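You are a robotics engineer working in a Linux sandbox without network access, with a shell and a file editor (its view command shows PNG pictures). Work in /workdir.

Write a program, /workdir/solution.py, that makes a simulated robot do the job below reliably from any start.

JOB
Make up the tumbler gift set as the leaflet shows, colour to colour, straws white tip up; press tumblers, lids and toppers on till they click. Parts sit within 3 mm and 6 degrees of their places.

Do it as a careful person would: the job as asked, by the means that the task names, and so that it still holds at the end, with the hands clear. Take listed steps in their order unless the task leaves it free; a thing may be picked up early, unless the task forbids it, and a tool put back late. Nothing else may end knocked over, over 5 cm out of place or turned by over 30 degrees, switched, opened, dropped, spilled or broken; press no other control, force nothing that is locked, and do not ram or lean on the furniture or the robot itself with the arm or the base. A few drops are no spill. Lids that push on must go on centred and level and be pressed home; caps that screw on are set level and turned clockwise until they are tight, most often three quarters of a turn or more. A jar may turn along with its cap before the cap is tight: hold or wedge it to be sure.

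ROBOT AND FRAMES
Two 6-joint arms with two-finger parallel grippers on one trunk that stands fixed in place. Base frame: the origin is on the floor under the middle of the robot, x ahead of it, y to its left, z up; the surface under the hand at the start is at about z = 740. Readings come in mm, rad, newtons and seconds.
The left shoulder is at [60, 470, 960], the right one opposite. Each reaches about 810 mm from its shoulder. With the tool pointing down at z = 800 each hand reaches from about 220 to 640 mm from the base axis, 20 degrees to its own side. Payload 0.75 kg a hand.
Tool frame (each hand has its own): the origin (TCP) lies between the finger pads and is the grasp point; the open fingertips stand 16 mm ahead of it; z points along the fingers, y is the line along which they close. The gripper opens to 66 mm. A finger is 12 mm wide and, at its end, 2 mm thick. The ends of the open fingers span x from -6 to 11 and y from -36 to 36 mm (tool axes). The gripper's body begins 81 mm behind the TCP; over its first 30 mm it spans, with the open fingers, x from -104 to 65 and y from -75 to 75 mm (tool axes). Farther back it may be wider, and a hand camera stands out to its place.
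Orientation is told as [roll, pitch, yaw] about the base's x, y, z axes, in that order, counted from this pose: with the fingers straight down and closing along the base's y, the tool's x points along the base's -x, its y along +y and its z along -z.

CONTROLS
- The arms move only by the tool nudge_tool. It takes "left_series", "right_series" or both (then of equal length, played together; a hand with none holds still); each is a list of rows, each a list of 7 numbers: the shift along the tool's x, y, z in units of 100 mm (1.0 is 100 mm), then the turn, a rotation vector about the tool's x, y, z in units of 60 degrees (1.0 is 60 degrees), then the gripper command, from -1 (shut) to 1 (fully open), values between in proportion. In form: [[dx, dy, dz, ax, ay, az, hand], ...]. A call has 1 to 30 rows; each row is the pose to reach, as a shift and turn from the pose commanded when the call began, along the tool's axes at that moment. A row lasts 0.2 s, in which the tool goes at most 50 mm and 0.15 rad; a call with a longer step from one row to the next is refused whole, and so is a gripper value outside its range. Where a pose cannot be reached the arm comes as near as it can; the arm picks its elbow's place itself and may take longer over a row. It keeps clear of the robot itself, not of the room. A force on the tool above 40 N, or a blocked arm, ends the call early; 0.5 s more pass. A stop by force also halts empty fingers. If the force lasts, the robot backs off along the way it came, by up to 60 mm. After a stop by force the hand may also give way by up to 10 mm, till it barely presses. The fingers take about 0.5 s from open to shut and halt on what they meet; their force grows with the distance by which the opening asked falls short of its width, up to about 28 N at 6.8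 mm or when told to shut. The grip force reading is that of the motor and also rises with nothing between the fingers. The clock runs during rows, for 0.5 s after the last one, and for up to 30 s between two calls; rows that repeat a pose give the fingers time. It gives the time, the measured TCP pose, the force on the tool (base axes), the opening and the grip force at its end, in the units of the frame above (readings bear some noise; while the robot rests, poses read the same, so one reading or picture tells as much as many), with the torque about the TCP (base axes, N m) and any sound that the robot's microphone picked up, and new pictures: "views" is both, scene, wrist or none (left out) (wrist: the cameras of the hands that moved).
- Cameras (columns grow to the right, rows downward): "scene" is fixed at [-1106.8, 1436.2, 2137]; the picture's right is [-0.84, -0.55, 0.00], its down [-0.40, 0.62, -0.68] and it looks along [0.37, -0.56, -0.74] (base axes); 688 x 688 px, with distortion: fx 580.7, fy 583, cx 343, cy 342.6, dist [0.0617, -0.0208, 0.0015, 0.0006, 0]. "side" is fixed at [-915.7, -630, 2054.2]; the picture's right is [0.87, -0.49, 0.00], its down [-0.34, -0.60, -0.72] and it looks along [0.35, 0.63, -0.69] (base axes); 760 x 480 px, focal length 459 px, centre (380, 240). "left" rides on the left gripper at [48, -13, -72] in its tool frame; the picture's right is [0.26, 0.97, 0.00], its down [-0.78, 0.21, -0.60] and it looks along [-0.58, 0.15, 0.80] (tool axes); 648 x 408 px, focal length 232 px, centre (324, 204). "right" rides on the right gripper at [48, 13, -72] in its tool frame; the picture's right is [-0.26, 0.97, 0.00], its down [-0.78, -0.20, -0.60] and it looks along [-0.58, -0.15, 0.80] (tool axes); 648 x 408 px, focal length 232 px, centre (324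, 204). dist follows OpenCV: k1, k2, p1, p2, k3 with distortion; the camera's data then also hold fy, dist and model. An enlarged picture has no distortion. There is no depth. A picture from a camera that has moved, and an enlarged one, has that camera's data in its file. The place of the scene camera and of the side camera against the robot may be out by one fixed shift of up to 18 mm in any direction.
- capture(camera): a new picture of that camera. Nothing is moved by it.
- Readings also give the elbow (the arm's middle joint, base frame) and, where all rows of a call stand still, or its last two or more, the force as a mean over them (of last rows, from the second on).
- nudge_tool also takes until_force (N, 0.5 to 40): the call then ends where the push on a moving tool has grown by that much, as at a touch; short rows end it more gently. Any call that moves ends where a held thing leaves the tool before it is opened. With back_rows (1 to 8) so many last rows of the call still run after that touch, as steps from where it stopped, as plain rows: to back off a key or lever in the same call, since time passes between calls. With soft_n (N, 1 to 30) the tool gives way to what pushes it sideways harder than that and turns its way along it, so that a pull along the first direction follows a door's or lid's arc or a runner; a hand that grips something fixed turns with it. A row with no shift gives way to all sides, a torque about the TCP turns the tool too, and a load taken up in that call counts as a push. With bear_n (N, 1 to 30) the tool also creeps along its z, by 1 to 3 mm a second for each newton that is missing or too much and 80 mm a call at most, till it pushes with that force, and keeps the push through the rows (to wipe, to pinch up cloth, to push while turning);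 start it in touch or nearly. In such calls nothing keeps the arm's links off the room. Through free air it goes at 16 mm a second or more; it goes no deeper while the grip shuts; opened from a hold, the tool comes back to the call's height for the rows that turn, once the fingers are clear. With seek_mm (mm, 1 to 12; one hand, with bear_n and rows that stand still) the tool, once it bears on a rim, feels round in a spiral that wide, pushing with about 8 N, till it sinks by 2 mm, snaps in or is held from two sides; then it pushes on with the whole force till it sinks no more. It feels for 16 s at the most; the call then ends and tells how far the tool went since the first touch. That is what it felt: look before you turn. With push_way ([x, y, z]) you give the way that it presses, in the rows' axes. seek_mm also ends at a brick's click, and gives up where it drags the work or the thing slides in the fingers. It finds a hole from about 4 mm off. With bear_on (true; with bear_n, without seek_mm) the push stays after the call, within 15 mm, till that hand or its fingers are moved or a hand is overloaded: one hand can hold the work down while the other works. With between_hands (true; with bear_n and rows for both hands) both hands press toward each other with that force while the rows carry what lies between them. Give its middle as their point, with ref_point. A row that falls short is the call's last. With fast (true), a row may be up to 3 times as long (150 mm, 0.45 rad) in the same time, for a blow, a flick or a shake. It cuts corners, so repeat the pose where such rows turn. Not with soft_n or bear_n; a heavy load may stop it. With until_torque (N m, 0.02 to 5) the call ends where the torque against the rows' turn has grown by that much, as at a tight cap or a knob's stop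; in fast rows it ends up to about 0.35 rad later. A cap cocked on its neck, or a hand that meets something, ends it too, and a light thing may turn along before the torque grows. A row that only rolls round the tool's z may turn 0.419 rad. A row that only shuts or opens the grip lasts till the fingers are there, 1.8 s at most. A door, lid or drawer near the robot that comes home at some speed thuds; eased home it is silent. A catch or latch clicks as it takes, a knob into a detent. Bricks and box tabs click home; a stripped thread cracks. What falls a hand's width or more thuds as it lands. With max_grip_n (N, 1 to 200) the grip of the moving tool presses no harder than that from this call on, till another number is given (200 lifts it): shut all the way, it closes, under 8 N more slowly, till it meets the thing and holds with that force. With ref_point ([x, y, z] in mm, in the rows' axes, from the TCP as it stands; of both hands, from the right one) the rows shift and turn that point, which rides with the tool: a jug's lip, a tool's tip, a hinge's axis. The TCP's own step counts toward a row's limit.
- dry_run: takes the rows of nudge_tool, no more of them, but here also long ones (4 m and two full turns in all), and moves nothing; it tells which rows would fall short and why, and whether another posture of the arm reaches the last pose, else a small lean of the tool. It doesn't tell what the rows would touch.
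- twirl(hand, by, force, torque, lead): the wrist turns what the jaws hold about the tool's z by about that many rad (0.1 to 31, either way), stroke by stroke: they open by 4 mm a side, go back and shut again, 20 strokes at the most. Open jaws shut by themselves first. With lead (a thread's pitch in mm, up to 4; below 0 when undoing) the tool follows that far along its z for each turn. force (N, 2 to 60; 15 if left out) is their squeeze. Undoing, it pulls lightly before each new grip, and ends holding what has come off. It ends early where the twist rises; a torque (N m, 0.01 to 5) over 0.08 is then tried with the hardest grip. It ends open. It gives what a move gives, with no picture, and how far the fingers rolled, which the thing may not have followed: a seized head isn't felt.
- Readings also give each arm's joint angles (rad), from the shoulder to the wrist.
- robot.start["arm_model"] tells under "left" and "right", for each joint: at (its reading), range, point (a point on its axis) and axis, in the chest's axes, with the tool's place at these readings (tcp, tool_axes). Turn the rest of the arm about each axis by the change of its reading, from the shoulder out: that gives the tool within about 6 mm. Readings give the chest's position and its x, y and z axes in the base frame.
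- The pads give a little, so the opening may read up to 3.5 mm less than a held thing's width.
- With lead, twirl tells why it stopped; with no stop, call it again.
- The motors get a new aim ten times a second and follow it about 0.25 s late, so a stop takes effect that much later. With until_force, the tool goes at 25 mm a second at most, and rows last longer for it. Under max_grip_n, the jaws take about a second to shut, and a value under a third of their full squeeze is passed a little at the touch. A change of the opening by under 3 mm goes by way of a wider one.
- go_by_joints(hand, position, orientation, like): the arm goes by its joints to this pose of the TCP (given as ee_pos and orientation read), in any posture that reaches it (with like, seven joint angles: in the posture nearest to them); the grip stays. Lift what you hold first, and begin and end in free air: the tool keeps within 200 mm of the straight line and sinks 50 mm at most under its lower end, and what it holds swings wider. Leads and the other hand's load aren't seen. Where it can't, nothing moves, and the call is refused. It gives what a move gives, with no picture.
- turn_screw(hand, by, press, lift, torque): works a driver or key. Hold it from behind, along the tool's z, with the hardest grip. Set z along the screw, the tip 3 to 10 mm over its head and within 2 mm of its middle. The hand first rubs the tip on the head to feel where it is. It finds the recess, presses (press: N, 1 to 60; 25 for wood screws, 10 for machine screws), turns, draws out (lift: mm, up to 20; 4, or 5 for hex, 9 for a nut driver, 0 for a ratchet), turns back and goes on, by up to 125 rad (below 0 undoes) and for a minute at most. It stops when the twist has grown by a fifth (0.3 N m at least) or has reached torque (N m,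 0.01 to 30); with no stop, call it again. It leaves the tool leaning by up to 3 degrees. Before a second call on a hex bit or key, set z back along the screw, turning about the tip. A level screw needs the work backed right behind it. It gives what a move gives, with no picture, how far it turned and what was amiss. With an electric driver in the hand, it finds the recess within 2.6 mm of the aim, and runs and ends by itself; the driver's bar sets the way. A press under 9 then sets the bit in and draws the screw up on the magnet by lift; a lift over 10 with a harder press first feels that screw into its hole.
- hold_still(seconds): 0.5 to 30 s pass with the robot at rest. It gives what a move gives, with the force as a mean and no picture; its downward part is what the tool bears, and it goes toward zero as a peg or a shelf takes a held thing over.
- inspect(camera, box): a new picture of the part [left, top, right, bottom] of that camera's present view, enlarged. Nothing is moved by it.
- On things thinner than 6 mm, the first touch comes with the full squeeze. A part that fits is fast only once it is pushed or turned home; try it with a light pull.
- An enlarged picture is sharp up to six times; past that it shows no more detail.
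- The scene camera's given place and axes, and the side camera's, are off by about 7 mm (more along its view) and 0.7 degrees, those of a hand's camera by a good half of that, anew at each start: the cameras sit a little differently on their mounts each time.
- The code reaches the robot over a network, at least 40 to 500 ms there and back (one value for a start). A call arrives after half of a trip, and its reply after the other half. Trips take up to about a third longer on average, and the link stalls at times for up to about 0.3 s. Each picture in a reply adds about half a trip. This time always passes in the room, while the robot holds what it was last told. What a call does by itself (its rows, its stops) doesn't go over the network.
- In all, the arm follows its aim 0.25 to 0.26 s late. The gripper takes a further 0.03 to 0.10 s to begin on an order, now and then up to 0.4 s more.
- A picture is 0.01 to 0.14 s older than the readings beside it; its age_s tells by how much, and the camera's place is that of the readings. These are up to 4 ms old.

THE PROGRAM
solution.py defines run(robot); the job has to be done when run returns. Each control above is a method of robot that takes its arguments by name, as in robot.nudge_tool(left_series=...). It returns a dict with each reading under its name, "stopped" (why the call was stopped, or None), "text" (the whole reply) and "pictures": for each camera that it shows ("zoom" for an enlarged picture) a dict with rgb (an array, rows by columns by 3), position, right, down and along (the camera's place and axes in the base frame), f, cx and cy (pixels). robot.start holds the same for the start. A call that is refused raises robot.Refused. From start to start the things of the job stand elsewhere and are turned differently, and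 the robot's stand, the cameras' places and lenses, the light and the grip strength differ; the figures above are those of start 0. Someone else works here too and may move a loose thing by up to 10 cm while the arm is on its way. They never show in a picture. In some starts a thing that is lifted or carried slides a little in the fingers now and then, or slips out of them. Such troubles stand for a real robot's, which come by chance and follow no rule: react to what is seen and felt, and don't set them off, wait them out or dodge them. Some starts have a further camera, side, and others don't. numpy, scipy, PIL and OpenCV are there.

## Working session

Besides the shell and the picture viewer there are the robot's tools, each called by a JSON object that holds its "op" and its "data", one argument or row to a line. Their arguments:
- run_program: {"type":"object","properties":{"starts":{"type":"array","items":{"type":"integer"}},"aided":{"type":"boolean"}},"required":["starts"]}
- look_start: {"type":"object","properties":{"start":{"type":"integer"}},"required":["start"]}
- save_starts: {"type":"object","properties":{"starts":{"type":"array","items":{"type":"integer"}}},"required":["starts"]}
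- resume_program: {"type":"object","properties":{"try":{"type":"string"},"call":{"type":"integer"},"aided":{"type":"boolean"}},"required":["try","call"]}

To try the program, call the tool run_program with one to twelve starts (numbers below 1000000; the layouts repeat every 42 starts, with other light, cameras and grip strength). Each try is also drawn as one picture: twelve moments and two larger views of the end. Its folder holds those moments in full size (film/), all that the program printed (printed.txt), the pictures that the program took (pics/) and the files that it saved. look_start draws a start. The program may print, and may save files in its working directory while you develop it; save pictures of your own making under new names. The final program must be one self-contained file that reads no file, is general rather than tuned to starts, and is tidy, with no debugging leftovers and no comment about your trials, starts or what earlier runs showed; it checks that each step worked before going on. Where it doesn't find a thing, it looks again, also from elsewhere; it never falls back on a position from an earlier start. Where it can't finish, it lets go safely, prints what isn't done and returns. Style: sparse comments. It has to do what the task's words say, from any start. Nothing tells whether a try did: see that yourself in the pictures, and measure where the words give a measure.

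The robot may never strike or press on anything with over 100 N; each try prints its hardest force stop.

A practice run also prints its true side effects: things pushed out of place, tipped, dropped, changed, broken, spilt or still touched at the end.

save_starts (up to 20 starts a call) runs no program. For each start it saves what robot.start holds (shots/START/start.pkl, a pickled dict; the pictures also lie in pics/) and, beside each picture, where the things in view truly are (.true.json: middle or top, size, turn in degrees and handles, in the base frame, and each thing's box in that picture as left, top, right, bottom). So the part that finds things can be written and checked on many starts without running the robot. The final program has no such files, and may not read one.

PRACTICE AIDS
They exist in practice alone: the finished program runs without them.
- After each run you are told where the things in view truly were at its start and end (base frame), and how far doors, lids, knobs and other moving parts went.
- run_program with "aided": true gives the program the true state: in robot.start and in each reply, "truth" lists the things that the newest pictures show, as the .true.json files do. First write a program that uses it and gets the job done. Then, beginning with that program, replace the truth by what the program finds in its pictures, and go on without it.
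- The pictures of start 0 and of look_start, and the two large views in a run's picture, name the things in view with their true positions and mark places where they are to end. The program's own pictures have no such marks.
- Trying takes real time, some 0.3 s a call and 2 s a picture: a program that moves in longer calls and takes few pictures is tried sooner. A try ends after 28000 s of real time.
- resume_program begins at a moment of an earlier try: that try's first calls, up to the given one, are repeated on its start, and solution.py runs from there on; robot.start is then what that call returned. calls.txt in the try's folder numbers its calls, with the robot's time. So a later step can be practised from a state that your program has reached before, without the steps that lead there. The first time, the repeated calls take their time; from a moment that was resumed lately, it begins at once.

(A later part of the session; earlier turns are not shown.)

```bash
cd /workdir; cat dev/src/8_job*
```

```text
# ---------------------------------------------------------------- handling a part


class Astray(Mishap):
    def __init__(self, thing):
        super().__init__(f'the {thing} is not where it was')
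        self.thing = thing


def about(point, reach):
    return [point + [x, y, 0] for x, y in ((reach, 0), (-reach, 0), (0, reach), (0, -reach))]


class Handler(Planner):
    """Takes, passes on, puts on and lets go of parts, checking each move by eye."""

    def span(self, thing, low, high, margin):
        ends = [self.world.point(thing, z) for z in (max(low, 0), min(high, thing.height))]
        across = self.world.pose(thing)[1][:, :2].T * (thing.radius + margin)
        return [end + way * side for end in ends for side in across for way in (1, -1)]

    def servo(self, arm, goal, tolerance, tries=3):
        """Correct the hand until the readings put the grasp point at the goal."""
        for _ in range(tries):
            point, R = goal()
            miss = self.grip_pose(arm)[0] - point
            DBG.note('  servo', miss)  #D
            if norm(miss * [1, 1, 0.5]) < tolerance:
                break
            self.line(arm, point, R)

    def take(self, hold, thing):
        """Close in on a part, watching it, and grip it."""
        world, arm, handling = self.world, hold.arm, HANDLING[thing.kind]
        standing = world.stands(thing)
        way = -hold.R[:, 2] if thing.holder else unit(UP - hold.R[:, 1] * hold.R[2, 1])
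        tips = (finger_points(handling.berth) - GRIP) @ hold.R.T + world.point(thing, hold.height)
        off = np.clip((world.solid(thing) @ way).max() - (tips @ way).min() + 5, 15, 70)

        def goal(distance):
            point, axis, jaws = world.point(thing, hold.height), world.pose(thing)[1][:, 2], hold.R[:, 1]
            skew = axis @ jaws * (not hold.skew)
            R = swing(jaws, unit(jaws - axis * skew * (abs(skew) > 3 * DEG))) @ hold.R
            floor = 0 if thing.holder else world.solid(thing)[:, 2].min()
            return point + UP * rise(point, R, handling.berth, floor) + distance * way, R

        def sight(spread, lean):
            if not thing.holder:
                world.loosen(thing, [spread, spread, 0.2 * spread, lean, lean, 1.5 * lean], hold.height)
            subjects = self.span(thing, (hold.height - 50) * standing, thing.height, 8 + 2 * spread)
            if not matches(self.look(arm, [thing], subjects)[thing]):
                raise Astray(thing)

        thing.tried.append(hold)
        arm.jaws = handling.berth
        self.travel(arm, self.reading_for(arm, *goal(off + 28)))
        sight(3.0, 3.0 if thing.kind in ('lid', 'topper') else 0.7)
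        self.retreats[arm] = goal(off + 20)[0]
        self.line(arm, *goal(off))
        sight(0.7, 0.3)
        self.servo(arm, lambda: goal(off), (handling.berth - handling.width) / 4.5)
        self.line(arm, *goal(0), step=7)
        sight(0.7, 0.3)
        self.servo(arm, lambda: goal(0), 1.6, 2)
        self.driver.grip(arm, 0, 5)
        DBG.note('  gap', arm.gap, DBG.force(arm))  #D
        if not -5 < arm.gap - handling.width < 3:
            raise Mishap(f'the jaws missed the {thing}')
        at, axes = world.tool(arm)
        point, R = axes.T @ (world.point(thing, hold.height) - at), axes.T @ world.pose(thing)[1]
        R = swing(R[:, 2], unit(R[:, 2] * [1, 0, 1])) @ R
        spread = np.array([1.2, 0.5, 1.2, 1.2, 2.5, 1.2]) * (1 + abs(hold.skew) / (12 * DEG))
        world.put(thing, point * [1, 0, 1] - R[:, 2] * hold.height, R, spread, arm, hold.height)
        arm.payload = handling.mass
        thing.tried.pop()

    def check_hold(self, thing):
        if thing.holder.gap < HANDLING[thing.kind].width - 5:
            raise Mishap(f'the {thing} has slipped out')

    def pick(self, hold, thing):
        arm = hold.arm
        lift = 48 if thing.kind == 'straw' and self.world.stands(thing) else 28
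        self.park(self.other(arm))
        self.take(hold, thing)
        self.driver.clicked = False
        point, R = self.grip_pose(arm)
        self.retreats[arm] = point + UP * lift
        self.line(arm, point + UP * lift, R, free=False)
        self.check_hold(thing)
        self.look(arm, [thing])

    def over(self, thing, foot, yaw):
        """The grasp point and tool axes that stand the held part upright on `foot`."""
        p, axes = self.world.local(thing)
        R = attitude(yaw, self.grip_of(thing).tilt[0])
        R = swing(R @ axes[:, 2], UP) @ R
        return foot + R @ (GRIP - p), R

    def release(self, thing):
        arm, (p, R) = thing.holder, self.world.pose(thing)
        self.driver.grip(arm, HANDLING[thing.kind].width + 16)
        self.world.put(thing, p, R, [1.5, 1.5, 2.0, 1.0, 1.0, 0])
        arm.payload = 0.0
        point, axes = self.grip_pose(arm)
        self.retreats[arm] = np.r_[point[:2], self.world.solid(thing)[:, 2].max() + 32]
        self.regain(arm)
        self.line(arm, self.retreats[arm], axes, free=False)

    def set_down(self, thing, spot):
        world, arm = self.world, thing.holder
        yaw = YAWS[self.ground_costs(arm, thing, self.grip_of(thing), spot).argmin()]
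        self.park(self.other(arm))
        self.travel(arm, self.reading_for(arm, *self.over(thing, spot + 36 * UP, yaw)))
        self.check_hold(thing)
        world.slacken(thing, 1.0)
        self.look(arm, [thing])
        self.retreats[arm] = self.grip_pose(arm)[0]
        self.line(arm, *self.over(thing, spot - 2 * UP, yaw), step=6, free=False)
        self.release(thing)
        world.put(thing, np.r_[world.pose(thing)[0][:2], spot[2]], np.eye(3), [2, 2, 2, 1, 1, 0])
        if not matches(self.look(arm, [thing])[thing]):
            raise Astray(thing)

    def put_aside(self, thing):
        """Let go of a part that cannot go on now: stand it on free ground, or else lower it as it is held."""
        arm, grip, here = thing.holder, self.grip_of(thing), self.world.pose(thing)[0]
        spots = self.free_spots(thing, lambda spots: norm(spots - (here + shoulder(arm.side)) / 2) / 100, 6)
        for spot in spots:
            if thing.kind != 'straw' and np.isfinite(self.ground_costs(arm, thing, grip, spot).min() + grip_cost(thing, grip)):
                return self.set_down(thing, spot)
        R = attitude(YAWS, wrapped(grip.tilt[0], 90 * DEG))
        for spot in spots:
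            point = spot + UP * (5 - ((self.hull(arm) - GRIP) @ R[0, 2]).min())
            costs = self.awkwardness(arm, point + 10 * UP, R, arm.gap, (0, 30 * UP), [thing])
            if np.isfinite(costs.min()):
                self.travel(arm, self.reading_for(arm, point + 40 * UP, R[costs.argmin()]))
                self.line(arm, point, R[costs.argmin()], step=6, free=False)
                break
        self.release(thing)
        self.world.forget(thing)

    def hand_over(self, thing, meeting, hold):
        giver, handling = thing.holder, HANDLING[thing.kind]
        self.park(hold.arm)
        self.travel(giver, self.reading_for(giver, *meeting))
        self.check_hold(thing)
        self.world.slacken(thing, 1.6)
        self.look(giver, [thing])
        self.take(hold, thing)
        del self.retreats[hold.arm]
        point, R = self.grip_pose(giver)
        self.retreats[giver] = point - 70 * R[:, 2]
        giver.payload = 0.0
        self.driver.grip(giver, handling.berth + 6)
        self.line(giver, self.retreats[giver], R, free=False)
        self.check_hold(thing)
        self.look(hold.arm, [thing])

    def observe(self, thing, avoid):
        """Bring the free arm's camera to where it best sees how the held part stands over its base."""
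        observer, base, point = self.other(thing.holder), self.base_of(thing), self.mouth(thing) + 8 * UP
        heading = self.world.doubt(thing, base, point)[1]
        slope = (38 if thing.kind in ('boot', 'tumbler') else 28) * DEG
        cost, q = self.vantage(observer, point, sideways(heading, slope, avoid), (thing, base))
        DBG.note(f'  observe cost {cost:.1f} doubt {self.world.doubt(thing, base, point)[0]:.1f} at {heading / DEG:.0f}')  #D
        if q is not None:
            avoid.append(bearing(point - self.world.camera(observer, q)[0]))
            if abs(q - observer.q).max() > 0.05:
                self.travel(observer, q)

    def watchers(self, arm):
        return [each for each in (arm, self.other(arm)) if each not in self.parked]

    def sight(self, thing):
        """See the held part and its base with both cameras; tell whether all that was seen fitted."""
        base, mouth = self.base_of(thing), self.mouth(thing)
        self.check_hold(thing)
        subjects = self.span(thing, 0, 50 if thing.kind == 'straw' else thing.height, 6)
        subjects += about(mouth, max(thing.radius, base.radius) + 8) + about(mouth - 35 * UP, 8)
        fits = [self.look(arm, [base, thing], subjects) for arm in self.watchers(thing.holder)]
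        for each in (base, thing):
            seen = [fit[each] for fit in fits if fit[each].seen >= 15]
            if seen and not any(map(matches, seen)):
                raise Astray(each)
        return all(map(matches, fits[-1].values()))

    def unsettle(self, thing, spread):
        """What a part goes onto may have shifted a little."""
        below = [self.parts[kind, thing.colour] for kind in KINDS[:KINDS.index(thing.kind)]]
        self.world.jostle(below or [self.stand], spread)
        self.world.loosen(self.base_of(thing), np.array([0.3, 0.3, 0.1, 0.15, 0.15, 0.3]) * spread)
        if thing.kind == 'topper':
            self.world.loosen(below[-1], [0, 0, 0, spread, spread, 0], 120)

    def insert(self, thing):
        """Line the held part up over its base with both cameras, and put it on."""
        world, arm, handling, base = self.world, thing.holder, HANDLING[thing.kind], self.base_of(thing)
        yaw = YAWS[self.seat_costs(arm, thing, self.grip_of(thing)).argmin()]

        def goal(lift):
            return self.over(thing, self.mouth(thing) + UP * lift, yaw)

        def line_up():
            self.bound_for = {arm: [self.reading_for(arm, *goal(-share * handling.entry)) for share in (0.5, 1)]}
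            try:
                for _ in range(3):
                    self.observe(thing, thing.vantages)
                    if self.sight(thing) and world.doubt(thing, base, self.mouth(thing))[0] < 0.85:
                        break
            finally:
                self.bound_for = {}

        self.park(self.other(arm))
        self.travel(arm, self.reading_for(arm, *goal(26)))
        self.retreats[arm] = goal(26)[0]
        self.check_hold(thing)
        for attempt in range(3):
            world.slacken(thing, 1 + thing.counts['mishaps'] / 2)
            self.unsettle(thing, 0.8)
            if attempt:
                self.line(arm, *goal(16), step=7, free=False)
            self.look(arm, [base, thing])
            if attempt != 1:
                line_up()
            self.line(arm, *goal(9), step=7)
            self.sight(thing)
            self.line(arm, *goal(3.5), step=5)
            self.servo(arm, lambda: goal(3.5), 1.1, 4)
            DBG.state(self, thing, 'above')  #D
            point, R = goal(-5.5)
            self.line(arm, point, R, step=4, free=False)
            DBG.state(self, thing, 'in')  #D
            if self.driver.clicked or self.grip_pose(arm)[0][2] - point[2] < 3.2:
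                return self.send_home(thing, yaw)
        raise Mishap(f'the {thing} does not go in')

    def send_home(self, thing, yaw, sway=None):
        """Lower a part that has entered, press it until it clicks, and let go of it centred."""
        arm, handling = thing.holder, HANDLING[thing.kind]
        if not self.driver.clicked:
            point, R = self.over(thing, self.seat(thing) - 1.5 * UP, yaw)
            self.line(arm, point, R, step=5 if handling.entry < 50 else 12, free=False)
            DBG.state(self, thing, 'down')  #D
        if handling.press and not self.driver.clicked:
            thing.counts['pushes'] += 1
            self.driver.push(arm, handling.press * np.array([0.6, 1, 1.5]))
            DBG.state(self, thing, 'pressed')  #D
        if handling.press:
            self.straighten(thing, yaw, self.sway(thing) if sway is None else sway)
        self.release(thing)
        self.unsettle(thing, 0.8)
        self.settle(thing, 2.0, 2.5)
        subjects = self.span(thing, handling.entry, thing.height, 10) + about(self.mouth(thing) - 30 * UP, 10)
        fits = [self.look(each, [self.base_of(thing), thing], subjects)[thing] for each in self.watchers(arm)]
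        DBG.state(self, thing, 'left')  #D
        if not any(map(matches, fits)):
            raise Astray(thing)

    def straighten(self, thing, yaw, sway):
        """Ease off after pressing. A straw has play in its lid, so its topper is led a little past the middle."""
        arm = thing.holder
        point, R = self.over(thing, self.centre(thing) - sway * 1.3 / max(norm(sway), 2.6), yaw)
        point[2] = self.grip_pose(arm)[0][2] + 0.3
        self.line(arm, point, R, free=False)
        if thing.kind == 'topper':
            self.servo(arm, lambda: (point, R), 0.9, 2)

    def reseat(self, thing):
        """Take hold of a part that is on its base but not right, and send it home again."""
        grips, sway = grips_on(thing), self.sway(thing)
        costs = {arm: self.seat_costs(arm, thing, grips) + grip_cost(thing, grips)[:, None] for arm in self.arms}
        arm = min(self.arms, key=lambda arm: costs[arm].min())
        i, k = np.unravel_index(costs[arm].argmin(), costs[arm].shape)
        thing.counts['reseats'] += 1
        self.park(self.other(arm))
        self.take(Hold(arm, grips.height[i], attitude(YAWS[k], grips.tilt[i])), thing)
        self.send_home(thing, YAWS[k], sway)

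    def centre(self, thing):
        """The part's seat; a topper sways with its straw, so it belongs over the lid's hole and the ring."""
        seat = self.seat(thing)
        if thing.kind == 'topper':
            hole, ring = (self.mouth(self.parts[kind, thing.colour]) for kind in ('straw', 'boot'))
            seat[:2] = (hole + np.clip(0.3 * (ring - hole), -0.5, 0.5))[:2]
        return seat

    def sway(self, thing):
        """How far a topper is beside its place."""
        off = self.world.point(thing, thing.height / 2) - self.centre(thing)
        return off * [1, 1, 0] * (thing.kind == 'topper')

    def settle(self, thing, slack, lean):
        entry = HANDLING[thing.kind].entry
        self.world.tie(thing, self.base_of(thing), self.seat(thing), [slack, slack, slack, lean, lean, 0], entry)


# ---------------------------------------------------------------- the job


class Job(Handler):
    """Works through the parts in the leaflet's order, taking stock after every mishap."""

    def __init__(self, robot):
        super().__init__(robot)
        self.upset = self.suspect = False

    def misfit(self, thing):
        """How far a part is beside and above its seat, and how far it leans."""
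        p, R = self.world.pose(thing)
        high = p[2] - self.seat(thing)[2]
        off = p + R[:, 2] * max(HANDLING[thing.kind].entry - high, 0) - self.mouth(thing)
        return norm(off[:2]), high, np.arccos(np.clip(R[2, 2], -1, 1)) / DEG

    def entered(self, thing):
        aside, high, lean = self.misfit(thing)
        if self.driver.clicked:
            return aside < 15 and abs(high) < 15 and lean < 30
        return aside < 3.5 and -5 < high < HANDLING[thing.kind].entry - 2 and lean < 12

    def is_home(self, thing):
        aside, high, lean = self.misfit(thing)
        DBG.note(f'home? {thing} aside {aside:.1f} high {high:.1f} lean {lean:.1f}', self.driver.clicked, self.world.point(thing, thing.height / 2) - self.centre(thing))  #D
        if self.driver.clicked:
            return norm(self.sway(thing)) < (1.5, 1.9, 2.4, np.inf)[min(thing.counts['reseats'], 3)]
        if HANDLING[thing.kind].press:
            return thing.counts['pushes'] > 1 and aside < 2 and high < 1.2 and lean < 3
        return aside < 2.5 and high < 2.8 and (lean < 4.5 or thing.kind == 'straw')

    def locate(self, thing):
        """Find a part again: on its base if it was last there, else on the bench."""
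        middle = self.seat(thing) + UP * thing.height / 2
        if thing.last is not None and norm((thing.last - middle)[:2]) < 25:
            top = middle + UP * max(thing.height / 2 - 40, 0)
            views = self.circle(top, 230, surround(top, thing.radius + 45))
            self.unsettle(thing, 1.5)
            self.revisit(views, 4)
            self.adopt(thing, views, [(1, middle + lift * UP, UP) for lift in (0, 8)])
            DBG.located(self, thing)  #D
        if thing.p is None:
            self.search(thing)

    def step(self, thing):
        """Take a part one step nearer to its place."""
        if thing.p is None:
            return self.locate(thing)
        if not thing.holder and self.entered(thing):
            if self.is_home(thing):
                return self.accept(thing)
            if self.driver.clicked or thing.kind == 'straw' or thing.counts['pushes'] < 2 and thing.kind != 'boot':
                return self.reseat(thing)
        plan = self.plan(thing)
        DBG.plan(self, thing, plan)  #D
        if not thing.holder:
            self.pick(plan.hold, thing)
        elif plan.taker:
            thing.counts['regrips'] += 1
            self.hand_over(thing, plan.meeting, plan.taker)
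        elif plan.spot is not None:
            thing.counts['regrips'] += 1
            self.set_down(thing, plan.spot)
        else:
            self.insert(thing)

    def accept(self, thing):
        if thing.kind not in ('straw', 'topper'):
            self.settle(thing, 0.6 if thing.kind == 'boot' else 0.3, 0.3)
        thing.seated = True

    def review(self):
        """Look the stand and all that is on it over from several sides, and give up what is not there."""
        world, stand = self.world, self.stand
        seated = [thing for thing in self.parts.values() if thing.seated]
        points = np.vstack([world.solid(thing) for thing in [stand] + seated])
        views = self.circle((points.min(0) + points.max(0)) / 2, 340, points)

        def verdict(thing):
            fits = []
            for view in views:
                world.drift(view.arm, view.q, 400)
                fits.append(world.fit(view, thing))
            DBG.note(f'  review {thing}', [f'{f.seen} {f.share:.2f} {f.surprise:.0f}' for f in fits])  #D
            return 'there' if any(map(matches, fits)) else 'gone' if any(fit.seen >= 15 for fit in fits) else 'hidden'

        world.jostle([stand] + seated, 2.0)
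        verdicts = {thing: verdict(thing) for thing in [stand] + seated}
        if verdicts[stand] == 'gone' and 'there' not in verdicts.values():
            return self.follow_stand(seated)
        for thing in seated:
            if not (thing.kind == 'boot' or self.base_of(thing).seated) or verdicts[thing] == 'gone':
                print(f'the {thing} is not seen in its place')
                world.forget(thing)

    def follow_stand(self, seated):
        """Find the stand anew, and what was on it with it."""
        tops = max([TABLE + 30] + [self.world.solid(thing)[:, 2].max() for thing in seated])
        before = self.stand.p, self.stand.R
        for thing in [self.stand] + seated:
            self.world.forget(thing)
        try:
            self.search(self.stand, tops)
        finally:
            if self.stand.p is None:
                self.stand.p, self.stand.R = before
            for thing in seated:
                self.settle(thing, 1.0, 1.0)
                thing.seated = True

    def take_stock(self):
        """After a mishap: open the hands that hold nothing loose, and draw them back."""
        for arm in sorted(self.arms, key=lambda arm: self.held(arm) is not None):
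            thing = self.held(arm)
            if thing and arm.gap < HANDLING[thing.kind].width - 5:
                DBG.note(f'dropped {thing}', self.world.pose(thing)[0])  #D
                self.world.forget(thing)
                arm.payload = 0.0
            elif thing and thing.clicked:
                self.release(thing)
            if not self.held(arm) and arm.jaws < arm.gap + 3:
                self.driver.grip(arm, arm.gap + 16)
            self.regain(arm)
            if arm in self.retreats:
                self.line(arm, self.retreats.pop(arm), self.grip_pose(arm)[1], free=False)

    def next_part(self):
        for kind in KINDS:
            things = [thing for colour in COLOURS for thing in [self.parts[kind, colour]]
                      if not thing.seated and (kind == 'boot' or self.base_of(thing).seated)
                      and thing.counts['steps'] < 36 and thing.counts['mishaps'] < 9]
            if things:
                return max(things, key=lambda thing: (
                    thing.counts['steps'], min(norm(self.seat(thing) - shoulder(side)) for side in (-1, 1))))

    def attempt(self, action, thing=None):
        """Run an action, after putting right what the last one left; tell whether it went through."""
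        try:
            if self.upset:
                self.upset = False
                self.take_stock()
            for arm in self.arms:
                if self.held(arm) not in (None, thing):
                    self.put_aside(self.held(arm))
            if self.suspect:
                self.suspect = False
                self.review()
            else:
                action()
            return True
        except (Mishap, ValueError) as mishap:
            print(mishap)
            DBG.mishap(thing, mishap)  #D
            self.upset = True
            if isinstance(mishap, Astray) and not mishap.thing.holder:
                self.suspect = mishap.thing.seated or mishap.thing is self.stand
                if not self.suspect:
                    self.world.forget(mishap.thing)
            return False

    def bring_out(self, thing):
        if thing.p is None:
            self.locate(thing)
        if plan := self.way_out(thing):
            self.pick(plan.hold, thing)
            self.set_down(thing, plan.spot)

    def look_ahead(self):
        """Fetch out the lids and toppers that the growing set would shut in."""
        for thing in self.parts.values():
            while thing.kind in ('lid', 'topper') and thing.counts['mishaps'] < 3 and not thing.counts['steps']:
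                if self.attempt(lambda: self.bring_out(thing), thing):
                    break
                thing.counts['mishaps'] += 1

    def assemble(self):
        for _ in range(2):
            if self.stand.p is None:
                self.attempt(self.survey)
        for _ in range(2 * (self.stand.p is not None)):
            while thing := self.next_part():
                if thing.kind in ('boot', 'tumbler') and not thing.counts['steps']:
                    self.look_ahead()
                self.driver.clicked = thing.clicked
                thing.counts['steps'] += 1
                thing.counts['mishaps'] += not self.attempt(lambda: self.step(thing), thing)
                thing.clicked = self.driver.clicked
            if self.attempt(self.review) and not self.next_part():
                break
        for arm in self.arms * 2:
            self.attempt(lambda: self.park(arm))
```

```bash
cd /workdir; cat dev/src/1_kin.py dev/src/4_motion.py
```

```text
"""Make up the tumbler gift set: boots, tumblers, lids, straws and toppers, colour to colour.

One Kalman filter holds the arms' calibration and the pose of every part. It is fed by fitting
the parts' outlines to the pictures of the hand cameras, and every grasp and fit is steered by it.
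"""
import itertools
from collections import Counter, namedtuple
from contextlib import contextmanager

import cv2
import numpy as np
from scipy import ndimage
from scipy.spatial import cKDTree
from scipy.spatial.transform import Rotation

# ---------------------------------------------------------------- geometry (mm, rad, N)

TABLE = 740.0
TRAY_FLOOR = 744.0
UP = np.array([0.0, 0.0, 1.0])
DOWN = np.diag([-1.0, 1.0, -1.0])
DEG = np.pi / 180


def norm(v):
    return np.linalg.norm(v, axis=-1)


def unit(v):
    return v / np.maximum(norm(v), 1e-9)[..., None]


def ramp(x, low, high):
    return np.clip((x - low) / (high - low), 0, 1)


def rotation(vector):
    return Rotation.from_rotvec(vector).as_matrix()


def rotvec(matrix):
    return Rotation.from_matrix(matrix).as_rotvec()


def spin(axis, angle):
    angle = np.asarray(angle, float)
    i, j = (axis + 1) % 3, (axis + 2) % 3
    m = np.zeros(angle.shape + (3, 3))
    m[..., axis, axis] = 1
    m[..., i, i] = m[..., j, j] = np.cos(angle)
    m[..., j, i] = np.sin(angle)
    m[..., i, j] = -np.sin(angle)
    return m


def swing(a, b):
    """The least rotation that takes direction a to direction b."""
    axis = np.cross(a, b)
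    return rotation(unit(axis) * np.arctan2(norm(axis), a @ b))


def bearing(v):
    return np.arctan2(v[..., 1], v[..., 0])


def wrapped(angle, period=2 * np.pi):
    return (angle + period / 2) % period - period / 2


def frame(axis):
    """Axes whose z is the given direction and whose y is level."""
    return spin(2, bearing(axis)) @ spin(1, np.arccos(np.clip(axis[..., 2], -1, 1)))


def attitude(yaw, tilt):
    """Tool axes with level jaws; a positive tilt leans the hand towards its camera."""
    return spin(2, yaw) @ spin(1, -np.asarray(tilt)) @ DOWN


def carried(twists, arm):
    """Twists (6 by n) told about a point that lies `arm` farther on."""
    moved = twists.copy()
    moved[:3] += np.cross(twists[3:].T, arm).T
    return moved


# ---------------------------------------------------------------- the arms

UPPER_ARM, FOREARM, HAND = np.hypot(300, 59.55), 300.0, 199.8
CRANK = np.arctan2(59.55, 300)
LOWEST = np.array([-3.0, -1.75, 0.1, -2.95, 0.24, -2.95])
HIGHEST = np.array([3.0, 1.2, 3.05, 2.95, 2.12, 2.95])
GRIP = np.array([3.5, 0.0, 12.0])

Chain = namedtuple('Chain', 'p R elbow wrist axes')


def shoulder(side):
    return np.array([60.0, -470.0 * side, 960.0])


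def forward(side, q):
    waist = spin(2, side * q[..., 0])
    elbow = shoulder(side) + (waist @ spin(1, q[..., 1] + CRANK))[..., 2] * UPPER_ARM
    forearm = waist @ spin(1, q[..., 1] + q[..., 2])
    wrist = elbow + forearm[..., 2] * FOREARM
    rolled = forearm @ spin(2, side * q[..., 3])
    R = rolled @ spin(1, q[..., 4]) @ spin(2, side * q[..., 5])
    axes = np.stack([side * waist[..., 2], waist[..., 1], waist[..., 1],
                     side * forearm[..., 2], rolled[..., 1], side * R[..., 2]], -2)
    return Chain(wrist + R[..., 2] * HAND, R, elbow, wrist, axes)


def inverse(side, p, R):
    """Joint angles with the wrist bent downward; NaN beyond reach."""
    d = p - R[..., 2] * HAND - shoulder(side)
    span = norm(d)
    span = np.where((span > 60) & (span < UPPER_ARM + FOREARM - 0.2), span, np.nan)
    heading = bearing(d)
    slope = np.arctan2(norm(d[..., :2]), d[..., 2])
    upper = slope - np.arccos((UPPER_ARM ** 2 + span ** 2 - FOREARM ** 2) / (2 * UPPER_ARM * span))
    fore = slope + np.arccos((FOREARM ** 2 + span ** 2 - UPPER_ARM ** 2) / (2 * FOREARM * span))
    m = np.swapaxes(spin(2, heading) @ spin(1, fore), -1, -2) @ R
    return np.stack([side * heading, upper - CRANK, fore - upper + CRANK,
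                     side * np.arctan2(m[..., 1, 2], m[..., 0, 2]),
                     np.arccos(np.clip(m[..., 2, 2], -1, 1)),
                     side * np.arctan2(m[..., 2, 1], -m[..., 2, 0])], -1)


def within_limits(q):
    return ((q >= LOWEST) & (q <= HIGHEST)).all(-1)


def levers(side, chain, point):
    """How a point of the hand moves with each joint (... by 6 by 3)."""
    base = np.broadcast_to(shoulder(side), chain.p.shape)
    pivots = np.stack([base, base, chain.elbow] + [chain.wrist] * 3, -2)
    return np.cross(chain.axes, point[..., None, :] - pivots)


def gravity(side, q, payload=0.0):
    """Torque of the arm's weight about each joint, in N m."""
    chain = forward(side, q)
    hand = chain.wrist + chain.R @ np.array([-15.0, 0.0, 90.0])
    masses = ((0.8, (shoulder(side) + 2 * chain.elbow) / 3, 2),
              (0.74, 0.4 * chain.elbow + 0.6 * chain.wrist, 3), (0.7, hand, 6), (payload, chain.p, 6))
    return sum(-0.00981 * kg * levers(side, chain, centre)[..., 2] * (np.arange(6) < joints)
               for kg, centre, joints in masses)


def camera_mount(side):
    along = unit(np.array([-0.5768, -0.1528 * side, 0.8025]))
    right = np.array([-0.256 * side, 0.9667, 0.0])
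    right = unit(right - along * (right @ along))
    return np.array([48.0, 12.7 * side, -72.0]), np.stack([right, np.cross(along, right), along], 1)


# Cross-sections of a finger (x from, x to, y from, y to, z) and the hand's blocks, in tool axes.
FINGER = np.array([[-2, 8, 0, 2.5, 16], [-12.5, 15, 2.5, 15, -14], [-23, 32, 5, 24, -42],
                   [-27, 29, 4, 25, -55], [-23, 18, 3, 26, -81]])
FINGER_EDGES = (((-1.81, 0, 16), (-12.31, 2.88, -14), (-1, -1, 0)),
                ((-1.81, 0, 16), (7.9, 0, 15.9), (0, -1, 1)),
                ((7.87, 2.36, 16), (12.06, 10.61, -4), (1, 1, 1)))


def hand_blocks(side):
    return (((-30, 25), (-75, 75), (-105, -81)), ((-30, 25), (-30, 30), (-210, -105)),
            ((-106, -60), (-24, 24), (-135, -92)), ((-60, -30), (-15, 15), (-135, -105)),
            ((25, 66), (13 * side - 12, 13 * side + 12), (-98, -68)))


def finger_hulls(gap):
    rings = [[[(x, k * (gap / 2 + y), s[4]) for x in s[:2] for y in s[2:4]] for s in FINGER] for k in (1, -1)]
    return [np.array(a + b) for finger in rings for a, b in zip(finger, finger[1:])]


def finger_points(gap):
    heights = np.r_[np.arange(16, -15, -5), np.arange(-24, -82, -9)]
    sections = np.stack([np.interp(-heights, -FINGER[:, 4], column) for column in FINGER.T], 1)
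    return np.array([(x, k * (gap / 2 + y), s[4]) for s in sections for k in (1, -1)
                     for x, y in ((s[0], s[2]), (s[1], s[2]), (s[0], s[3]), (s[1], s[3]),
                                  (s[:2].mean(), s[3]))])


def block_points(side):
    points = []
    for block in hand_blocks(side):
        ticks = [np.linspace(a, b, int((b - a) / 20) + 2) for a, b in block]
        points += [p for p in itertools.product(*ticks) if any(c in ends for c, ends in zip(p, block))]
    return np.array(points)


# ---------------------------------------------------------------- moving the soft arms

# A joint rests anywhere in a band about its command: it sags under load and sticks by friction.
GIVE = np.array([23.0, 3.0, 2.5, 16.0, 7.5, 18.0]) / 1000
STICK = np.array([4.7, 4.3, 6.0, 1.7, 3.3, 3.6]) / 1000
STICK_PER_LOAD = np.array([0.0, 1.3, 0.0, 0.0, 0.0, 0.0]) / 1000
STIFFNESS = np.array([43.0, 265.0, 227.0, 10.0, 37.0, 10.0])
OPEN = 66.0


class Mishap(Exception):
    """A step did not work; the job takes stock and tries again."""


class Arm:
    def __init__(self, name, start):
        self.name, self.side = name, -1 if name == 'left' else 1
        self.balance = white_balance(start['pictures'][name]['rgb'])
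        self.read(start)
        self.command = self.q.copy()
        self.in_step = False
        self.jaws = OPEN
        self.payload = 0.0
        self.trim = np.zeros((2, 6))
        self.body = block_points(self.side)
        self.camera_leads = []

    def read(self, reply):
        coarse = np.array(reply[self.name + '_joint angles'], float)[[0, 1, 3, 4, 5, 6]]
        R = Rotation.from_euler('xyz', reply[self.name + '_orientation']).as_matrix() @ DOWN
        fine = inverse(self.side, np.array(reply[self.name + '_ee_pos'], float), R)
        self.q = fine if abs(fine - coarse).max() < 0.02 else coarse
        self.gap = float(reply[self.name + '_finger_gap'])

    def has_crept(self, picture):
        """Whether the camera's axes show that the arm has moved on since its last readings."""
        R = np.c_[picture['right'], picture['down'], picture['along']] @ camera_mount(self.side)[1].T
        self.camera_leads.append(rotvec(R @ forward(self.side, self.q).R.T))
        return norm(self.camera_leads[-1] - np.median(self.camera_leads, 0)) > 0.003

    def aim_for(self, q, way):
        """The command that brings the joints to q when they go the given way (0: at rest)."""
        load = gravity(self.side, q, self.payload)
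        half = STICK + STICK_PER_LOAD * abs(load) + (self.trim[1] - self.trim[0]) / 2
        return q - GIVE * load + self.trim.mean(0) + way * np.maximum(half, 0.001)

    def learn(self, q, way):
        miss = np.clip(q - self.q, -0.006, 0.006)
        self.trim += miss * np.where(way == np.array([[-1], [1]]), 0.2, 0.03) * (way != 0)
        self.trim = np.clip(self.trim, -0.03, 0.03)


def eased(count):
    return (1 - np.cos(np.linspace(0, np.pi, count + 1)[1:])) / 2


def strides(side, path, reach, turn):
    """The length of each step of a joint path, as a share of the allowed shift or turn."""
    chain = forward(side, path)
    turns = norm(rotvec(np.swapaxes(chain.R[:-1], 1, 2) @ chain.R[1:]))
    return np.max([norm(np.diff(chain.p, axis=0)) / reach, turns / turn,
                   abs(np.diff(path, axis=0)).max(1) / (1.2 * turn)], 0)


def swept(side, a, b, speed):
    """Rows from a to b by the joints, starting and ending gently."""
    length = strides(side, np.linspace(a, b, 9), 40 * speed, 0.135).max() * 8
    count = int(length) + 3
    pace = np.minimum(np.minimum(np.arange(count) + 1, count - np.arange(count) - 0.5) / 2.5, 1)
    return a + np.outer(np.cumsum(pace) / pace.sum(), b - a)


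class Driver:
    """Plays joint paths through the robot's Cartesian rows."""

    def __init__(self, robot):
        self.robot = robot
        self.arms = [Arm(name, robot.start) for name in ('left', 'right')]
        self.clicked = False

    def call(self, control, **arguments):
        try:
            reply = getattr(self.robot, control)(**arguments)
        except self.robot.Refused as refusal:
            raise Mishap(f'{control} was refused: {refusal}')
        if 'left_ee_pos' in reply:
            for arm in self.arms:
                arm.read(reply)
        self.clicked |= 'snap' in reply['text'] or 'click' in reply['text']
        return reply

    def shoot(self, arm, box):
        """A picture taken with the arm at rest where its readings say."""
        for _ in range(2):
            if box:
                picture = self.call('inspect', camera=arm.name, box=box)['pictures']['zoom']
            else:
                picture = self.call('capture', camera=arm.name)['pictures'][arm.name]
            if not arm.has_crept(picture):
                break
            self.play(arm, arm.command)
        return picture

    def lose_step(self):
        """A stop resets the commands of both arms."""
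        for arm in self.arms:
            arm.command, arm.in_step = arm.q.copy(), False

    def play(self, arm, commands):
        path = np.vstack([arm.command, commands])
        parts = np.ceil(strides(arm.side, path, 47.0, 0.143) + 1e-6).astype(int)
        path = np.vstack([np.linspace(a, b, n + 1)[1:] for a, b, n in zip(path, path[1:], parts)])
        for chunk in np.array_split(path, (len(path) + 29) // 30):
            start, chain = forward(arm.side, arm.command), forward(arm.side, chunk)
            rows = np.c_[(chain.p - start.p) @ start.R / 100, rotvec(start.R.T @ chain.R) / (60 * DEG),
                         np.full(len(chunk), arm.jaws / 33 - 1)]
            reply = self.call('nudge_tool', **{arm.name + '_series': rows.tolist()})
            arm.command = chunk[-1]
            if reply['stopped'] or 'out of reach' in reply['text']:
                self.lose_step()
                raise Mishap(f'the {arm.name} arm was stopped: {reply["stopped"] or "out of reach"}')

    def follow(self, arm, path, free=True):
        """Bring the readings along a joint path, leading each joint by its friction."""
        steps = np.diff(np.vstack([arm.q, path]), axis=0)
        way = np.sign(steps) * (abs(steps).sum(0) > 0.0004) * (abs(steps) > 1e-6)
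        commands = arm.aim_for(path, way)
        before = arm.q  #D
        self.play(arm, np.vstack([commands, commands[-1], arm.aim_for(path[-1], 0)]))
        DBG.servo(arm, before, path, way, commands, free)  #D
        if free:
            arm.learn(path[-1], way[-1])

    def jump(self, arm, q):
        """An absolute move, which also tells for certain what the arm is commanded to."""
        command = arm.aim_for(q, 0)
        chain = forward(arm.side, command)
        reply = self.call('go_by_joints', hand=arm.name, position=chain.p.tolist(),
                          orientation=Rotation.from_matrix(chain.R @ DOWN).as_euler('xyz').tolist(),
                          like=np.insert(command, 2, 0).tolist())
        arm.command, arm.in_step = command, True
        if reply['stopped']:
            self.lose_step()

    def grip(self, arm, jaws, rows=3):
        arm.jaws = float(np.clip(jaws, 0, OPEN))
        self.play(arm, np.tile(arm.command, (rows, 1)))

    def push(self, arm, forces):
        """Bear straight down with one force after another until something clicks."""
        q = arm.q.copy()
        chain = forward(arm.side, q)
        lever = levers(arm.side, chain, chain.p)
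        yielding = lever / 1000 / STIFFNESS[:, None]
        lead = arm.aim_for(q, np.tanh(-yielding[:, 2] * forces[0] / 0.003))
        for force in forces:
            self.play(arm, np.linspace(arm.command, lead - force * yielding[:, 2], 4)[[1, 2, 3, 3, 3]])
            aside = (forward(arm.side, arm.q).p - chain.p) * [1, 1, 0]
            DBG.note('  pushed', aside, DBG.force(arm))  #D
            if self.clicked:
                break
            lead -= 0.8 * yielding @ np.linalg.solve(lever.T @ yielding, aside)


# ---------------------------------------------------------------- keeping clear

# An upright box with rounded corners; a cylinder has no half sizes.
Block = namedtuple('Block', 'x y top radius yaw half_x half_y', defaults=(0.0, 0.0, 0.0))
TRUNK = [Block(-20, 0, 852, 0, 0, 210, 600)] + [Block(*shoulder(side)[:2], 1010, 65) for side in (-1, 1)]
LINK_RADIUS = 38.0


def distances(points, blocks):
    """Distance of each point from the nearest block."""
    nearest = np.full(points.shape[:-1], np.inf)
    low, high = points.reshape(-1, 3).min(0), points.reshape(-1, 3).max(0)
    for b in blocks:
        size = b.radius + np.hypot(b.half_x, b.half_y) + 70
        if low[2] > b.top + 70 or (low[:2] - size > b[:2]).any() or (high[:2] + size < b[:2]).any():
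            continue
        local = abs((points[..., :2] - b[:2]) @ spin(2, b.yaw)[:2, :2])
        aside = norm(np.maximum(local - [b.half_x, b.half_y], 0)) - b.radius
        nearest = np.minimum(nearest, np.maximum(aside, points[..., 2] - b.top))
    return nearest


def placed(chain, points):
    return chain.p[..., None, :] + points @ np.swapaxes(chain.R, -1, -2)


def link_points(chain):
    """Centres of balls that cover the forearm."""
    shares = np.linspace(0, 1, 8)[:, None]
    return chain.wrist[..., None, :] * (1 - shares) + chain.elbow[..., None, :] * shares
```

```bash
cd /workdir; cat dev/src/5_pilot.py; cat dev/lib.py; cat dev/m1.py; cat dev/build.sh; sed -n 480,512p runs/016_*0/calls.txt 2>/dev/null | cut -c1-400; ls runs | tail -12
```

```text
def strain(q):
    """How ill a posture suits fine work; inf where the arm cannot take it."""
    cost = (4 * ramp(q[..., 2], 0.8, 0.42) ** 2 + 4 * ramp(q[..., 4], 0.6, 0.24) ** 2
            + 0.5 * q[..., 3] ** 2 + 0.35 * q[..., 5] ** 2)
    return np.where(within_limits(q) & (q[..., 2] > 0.42), cost, np.inf)


YAWS = np.arange(-180, 180, 10) * DEG
CRUISE = 1040.0


class Pilot:
    """Moves the hands about the bench without touching anything, and looks with their cameras."""

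    def __init__(self, robot):
        self.robot = robot
        self.driver = Driver(robot)
        self.arms = self.driver.arms
        self.world = World(self.arms)
        self.terrain = Terrain.unseen()
        self.parked = set()
        self.bound_for, self.retreats = {}, {}
        self.cautions = []

    def other(self, arm):
        return self.arms[arm is self.arms[0]]

    def held(self, arm):
        return next((thing for thing in self.world.things if thing.holder is arm), None)

    def blocks(self, ignore=()):
        found = TRUNK + self.cautions
        found += [Block(*thing.last[:2], thing.last[2] + thing.height / 2, thing.radius + 5)
                  for thing in self.world.things if thing.p is None and thing.last is not None]
        for thing in self.world.known():
            if thing.holder or thing in ignore:
                continue
            p, R = self.world.pose(thing)
            if thing.kind == 'stand':
                found.append(Block(*p[:2], p[2] + 22, 0, bearing(R[:, 0]), 130, 61))
                found += [Block(*(p + R[:, 0] * ring.x)[:2], p[2] + ring.top, ring.radius) for ring in thing.pieces]
            else:
                lean = R[:, 2] * thing.height / 2
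                top = p[2] + max(2 * lean[2], 0) + thing.radius * norm(R[:2, 2])
                found.append(Block(*(p + lean)[:2], top, thing.radius, bearing(lean), norm(lean[:2])))
        return found

    def hull(self, arm):
        """Points on the hand and on what it holds, in tool axes."""
        points, thing = [finger_points(arm.gap), finger_points(max(arm.gap, arm.jaws)), arm.body], self.held(arm)
        if thing:
            p, R = self.world.local(thing)
            ring = spin(2, np.arange(12) * np.pi / 6)[..., 0] * thing.radius
            points += [p + (ring + z * UP) @ R.T for z in np.linspace(0, thing.height, int(thing.height / 20) + 2)]
        return np.unique(np.vstack(points), axis=0)

    def from_arm(self, arm, points):
        """Distance of points from an arm, where it stands and where it is about to go."""
        chain = self.world.chain(arm, np.array([arm.q] + self.bound_for.get(arm, [])))
        hand, links = (cKDTree(part.reshape(-1, 3)).query(points, distance_upper_bound=150)[0]
                       for part in (placed(chain, self.hull(arm)), link_points(chain)))
        return np.minimum(hand - 6, links - LINK_RADIUS)

    def clearance(self, points, ignore=()):
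        return np.minimum(distances(points, self.blocks(ignore)), points[..., 2] - TRAY_FLOOR)

    def path_room(self, arm, path):
        chain = self.world.chain(arm, path)
        room = 60
        for points, radius in ((placed(chain, self.hull(arm)), 0), (link_points(chain), LINK_RADIUS)):
            nearest = np.min([self.clearance(points), self.terrain.clearance(points),
                              self.from_arm(self.other(arm), points)], 0)
            room = np.minimum(room, nearest.min(-1) - radius)
        return room

    def grip_pose(self, arm):
        p, R = self.world.tool(arm)
        return p + R @ GRIP, R

    def reading_for(self, arm, point, R):
        q = self.world.joints(arm, point - R @ GRIP, R)
        if not np.isfinite(q).all():
            raise Mishap(f'the {arm.name} hand cannot reach there')
        return q

    def line(self, arm, points, R, step=10.0, free=True):
        """Move the grasp point along straight lines through the given points."""
        start, axes = self.grip_pose(arm)
        path = []
        for point in np.reshape(points, (-1, 3)):
            turn = rotvec(R @ axes.T)
            shares = eased(int(max(1.5 * norm(point - start) / step, 1.5 * norm(turn) / 0.06)) + 2)
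            path.append(self.reading_for(arm, start + np.outer(shares, point - start),
                                         rotation(np.outer(shares, turn)) @ axes))
            start, axes = point, R
        self.parked.discard(arm)
        self.driver.follow(arm, np.vstack(path), free)

    def raised(self, arm, q, height, pull=0):
        """The pose q at least so high, and drawn in towards the shoulder by `pull` or as far as need be."""
        chain = forward(arm.side, q)
        inward = unit((shoulder(arm.side) - chain.p) * [1, 1, 0])
        points = chain.p + UP * max(height - chain.p[2], 0) + np.outer(pull + np.arange(0, 200, 10), inward)
        options = inverse(arm.side, points, chain.R)
        options = options[within_limits(options) & (options[:, 2] > 0.4)]
        return options[0] if len(options) and (pull or height > chain.p[2]) else q

    def regain(self, arm):
        """After a stop, the arm's command is known again only by an absolute move."""
        if not arm.in_step:
            self.driver.jump(arm, self.raised(arm, arm.q, forward(arm.side, arm.q).p[2] + 5))

    def travel(self, arm, q):
        """Go to the readings q by the shortest way that keeps clear of everything."""
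        self.parked.discard(arm)
        self.retreats.pop(arm, None)
        self.regain(arm)
        ends = self.path_room(arm, np.array([arm.q, q]))
        low = forward(arm.side, np.array([arm.q, q])).p[:, 2].min() - 1
        best = -np.inf, None
        detours = itertools.product(np.arange(0, max(1200 - low, 60), 30), (0, 80, 160))
        for lift, pull in sorted(detours, key=sum):
            stops = [arm.q, self.raised(arm, arm.q, low + lift), self.raised(arm, arm.q, low + lift, pull),
                     self.raised(arm, q, low + lift, pull), self.raised(arm, q, low + lift), q]
            legs = [(a, b) for a, b in zip(stops, stops[1:]) if abs(a - b).max() > 0]
            dense = np.vstack([swept(arm.side, a, b, 0.5) for a, b in legs])
            points = forward(arm.side, dense).p
            aside = norm((points[:, None] - points[[0, -1]])[..., :2])
            wanted = (np.where(ends < 0, ends * ramp(aside, 25, 10), ends) - 3 + 0.12 * aside).min(1).clip(max=24)
            spare = (self.path_room(arm, dense) - wanted).min()
            if spare > -18 and spare - (lift + pull) / 60 > best[0]:
                best = spare - (lift + pull) / 60, legs
                note = f'  travel {arm.name} lift {lift:.0f} pull {pull} spare {spare:.0f} ends'  #D
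            if spare >= -1:
                best = 0, legs
                note = f'  travel {arm.name} lift {lift:.0f} pull {pull} spare {spare:.0f} ends'  #D
                break
        DBG.note(note if best[1] else 'no way', ends)  #D
        if not best[1]:
            raise Mishap(f'there is no clear way for the {arm.name} arm')
        pace = 0.7 if self.held(arm) else 1.0
        self.driver.follow(arm, np.vstack([swept(arm.side, a, b, pace) for a, b in best[1]]))

    def park(self, arm):
        if arm not in self.parked:
            arm.jaws = arm.jaws if self.held(arm) else OPEN
            self.travel(arm, self.reading_for(arm, np.array([330, -500.0 * arm.side, CRUISE]), attitude(0, 0)))
            self.parked.add(arm)

    def vantage(self, arm, point, wish, ignore=()):
        """Cost and readings of the best pose for seeing a point.

        `wish` rates the line of sight: its heading, slope, length and angle from the fingers.
        """
        yaw, tilt, gaze, reach = (a.ravel() for a in np.meshgrid(
            YAWS, np.arange(-10, 61, 10) * DEG, np.array([10, 17, 24, 31, 40]) * DEG,
            [170, 220, 280, 340, 400, 480, 580]))
        R = attitude(yaw, tilt)
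        ray = (R @ unit(np.c_[-np.sin(gaze), 0 * gaze - 0.13 * arm.side, np.cos(gaze)])[..., None])[..., 0]
        q = self.world.joints(arm, point - reach[:, None] * ray - R @ camera_mount(arm.side)[0], R)
        cost = wish(bearing(ray), -np.arcsin(ray[:, 2]), reach, gaze) + 0.4 * strain(q)
        order = np.argsort(cost)[:min(np.isfinite(cost).sum(), 600)]
        shares = np.linspace(0.15, 0.9, 16)
        best = np.inf, None
        for chunk in (order[k:k + 40] for k in range(0, len(order), 40)):
            if cost[chunk[0]] > best[0]:
                break
            sight = point - ((1 - shares)[:, None] * (reach[:, None] * ray)[chunk, None])
            hiding = np.minimum(distances(sight, self.blocks(ignore)), self.from_arm(self.other(arm), sight))
            room = self.path_room(arm, q[chunk])
            total = cost[chunk] + 6 * ramp((hiding / shares).min(1), 25, -10) + 3 * ramp(room, 50, 25)
            total[room < 25] = np.inf
            best = min(best, (total.min(), q[chunk[total.argmin()]]), key=lambda option: option[0])
        return best

    def picture(self, arm, subjects=()):
        """A picture from the arm's camera, enlarged about the given points."""
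        world = self.world
        for each in self.arms:
            world.drift(each, each.q)
        p, R = world.camera(arm, arm.q)
        whole = self.robot.start['pictures'][arm.name]
        size = np.array(whole['rgb'].shape[1::-1])
        d, box = (np.reshape(subjects, (-1, 3)) - p) @ R, None
        if len(d) and d[:, 2].min() > 20:
            uv = np.clip([whole['cx'], whole['cy']] + whole['f'] * d[:, :2] / d[:, 2:], 0, size)
            share = max(((np.ptp(uv, axis=0) + 24) / size).max(), whole['f'] / d[:, 2].mean() / 4, 0.2)
            if share < 0.85:
                half = share * size / 2
                middle = np.clip((uv.min(0) + uv.max(0)) / 2, half, size - half)
                box = np.r_[middle - half, middle + half].round().astype(int).tolist()
        return world.view(arm, self.driver.shoot(arm, box))

    def look(self, arm, things, subjects=(), others=3):
        """Fit the given things, and a few of their neighbours, to a new picture."""
        world = self.world
        view = self.picture(arm, subjects)
        DBG.look(self, view, things)  #D
        fits = {thing: world.fit(view, thing) for thing in things}
        for thing, fit in fits.items():
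            if thing.holder and fit.seen >= 8 and not matches(fit):
                DBG.note('  retry', fit)  #D
                before = world.local(thing)[0]
                fits[thing] = world.refit(view, thing) or fit
                if norm(world.local(thing)[0] - before) > 15:
                    raise Mishap(f'the {thing} has shifted in the fingers')
                world.slacken(thing, 1.5 * (not matches(fits[thing])))
        self.align(view, others, things)
        DBG.looked(self, view, fits)  #D
        return fits

    def align(self, view, count, done=()):
        """Fit the nearest things that stand in a picture, which also tells where the camera is."""
        world = self.world
        near = {thing: norm(world.pose(thing)[0] - view.p) for thing in world.known()
                if not thing.holder and thing.kind != 'socket' and thing not in done}
        for thing in sorted(near, key=near.get):
            if count and near[thing] < 550 and view.sees(world.solid(thing)).any():
                count -= matches(world.fit(view, thing))
import glob,pickle,sys,json,os,time
if os.path.exists("/workdir/pics/m.png"): os.remove("/workdir/pics/m.png")
for _f in sorted(glob.glob('/workdir/dev/src/*.py')): exec(compile(open(_f).read(),_f,'exec'))
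np.set_printoptions(linewidth=200,suppress=True,precision=2)
def truth(s):
    d={}
    for f in glob.glob(f'/workdir/shots/{s}/pics/*.true.json'):
        for t in json.load(open(f))['things']: d[t['name']]=t
    return d
def tname(t): return 'gift stand' if t.kind=='stand' else t.colour+' '+{'tumbler':'skinny tumbler','lid':'straw lid','topper':'straw topper'}.get(t.kind,t.kind)
def tpose(t,T):
    a=T[tname(t)]; p=np.r_[a['centre'][:2],a['foot_top_z'][0]]; R=spin(2,a['yaw']*DEG)
    if t.kind=='stand': p=p+6*R[:,1]
    return p,R
def draw(w,v,things=None,k=1.5):
    im=cv2.resize(np.clip(v.image,0,255).astype(np.uint8),None,fx=k,fy=k,interpolation=cv2.INTER_CUBIC); w.aim(v)
    for t in (things or w.known()):
        for paint,X,N,ro in (w.outlines(v,t) if t else w.finger_outlines(v)):
            uv=v.project(X); n=unit((N@v.R)[:,:2]); sc=v.f/np.median(v.depth(X)); d,ok=v.edges(uv,n,paint,t and t.colour,2*max(1,sc/2.5),sc)
            for a,b,g in zip(uv,d,ok):
                c=(0,255,0) if g and abs(b)<max(.9,.3*sc*ro) else (255,255,0) if g else (255,0,0)
                cv2.circle(im,tuple(np.round(((a+.5)*k-.5)*8).astype(int)),8,c,-1,cv2.LINE_AA,3)
    m=cv2.resize(v.free,None,fx=k,fy=k)>.5
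    cv2.drawContours(im,cv2.findContours(m.astype(np.uint8),cv2.RETR_LIST,cv2.CHAIN_APPROX_NONE)[0],-1,(0,120,255),1)
    return im[::-1,::-1,::-1].copy()
def sheet(ims,cols=2,out='/workdir/pics/m.png'):
    ims=ims+[np.zeros_like(ims[0])]*(-len(ims)%cols)
    cv2.imwrite(out,np.vstack([np.hstack(ims[i:i+cols]) for i in range(0,len(ims),cols)]))
def run(robot):
    import traceback
    job=Job(Spy(robot))
    try:
        job.assemble()
    except Exception: traceback.print_exc(); DBG.note(traceback.format_exc())
    finally:
        print('not done:',[str(t) for t in job.parts.values() if not t.seated]); DBG.save()
#!/bin/bash
cd /workdir; cat dev/src/*.py dev/dbg.py $@ > solution.py; python3 -c "import ast;ast.parse(open('solution.py').read())"
480 1113.0 s nudge_tool
481 1113.4 s inspect
482 1116.2 s nudge_tool
483 1116.6 s inspect
484 1119.6 s nudge_tool
485 1120.0 s inspect
486 1122.5 s nudge_tool
487 1125.0 s nudge_tool
488 1125.4 s capture
489 1132.5 s nudge_tool
490 1136.4 s nudge_tool
491 1136.8 s capture
492 1139.8 s nudge_tool
493 1141.3 s nudge_tool
494 1142.4 s go_by_joints
495 1143.7 s go_by_joints
496 1146.3 s nudge_tool
497 1151.2 s nudge_tool
498 1151.6 s capture
499 1153.5 s nudge_tool
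500 1155.2 s nudge_tool
501 1159.5 s nudge_tool
502 1163.0 s nudge_tool
503 1167.0 s nudge_tool
504 1170.6 s nudge_tool
505 1174.4 s nudge_tool
506 1178.7 s nudge_tool
507 1184.1 s nudge_tool
508 1184.5 s capture
509 1188.3 s nudge_tool
510 1190.1 s nudge_tool
511 1193.0 s nudge_tool
512 1193.4 s capture
015_start17
015_start22
015_start23
015_start28
016_start0
016_start16
016_start18
016_start19
016_start20
016_start21
016_start24
016_start26
```

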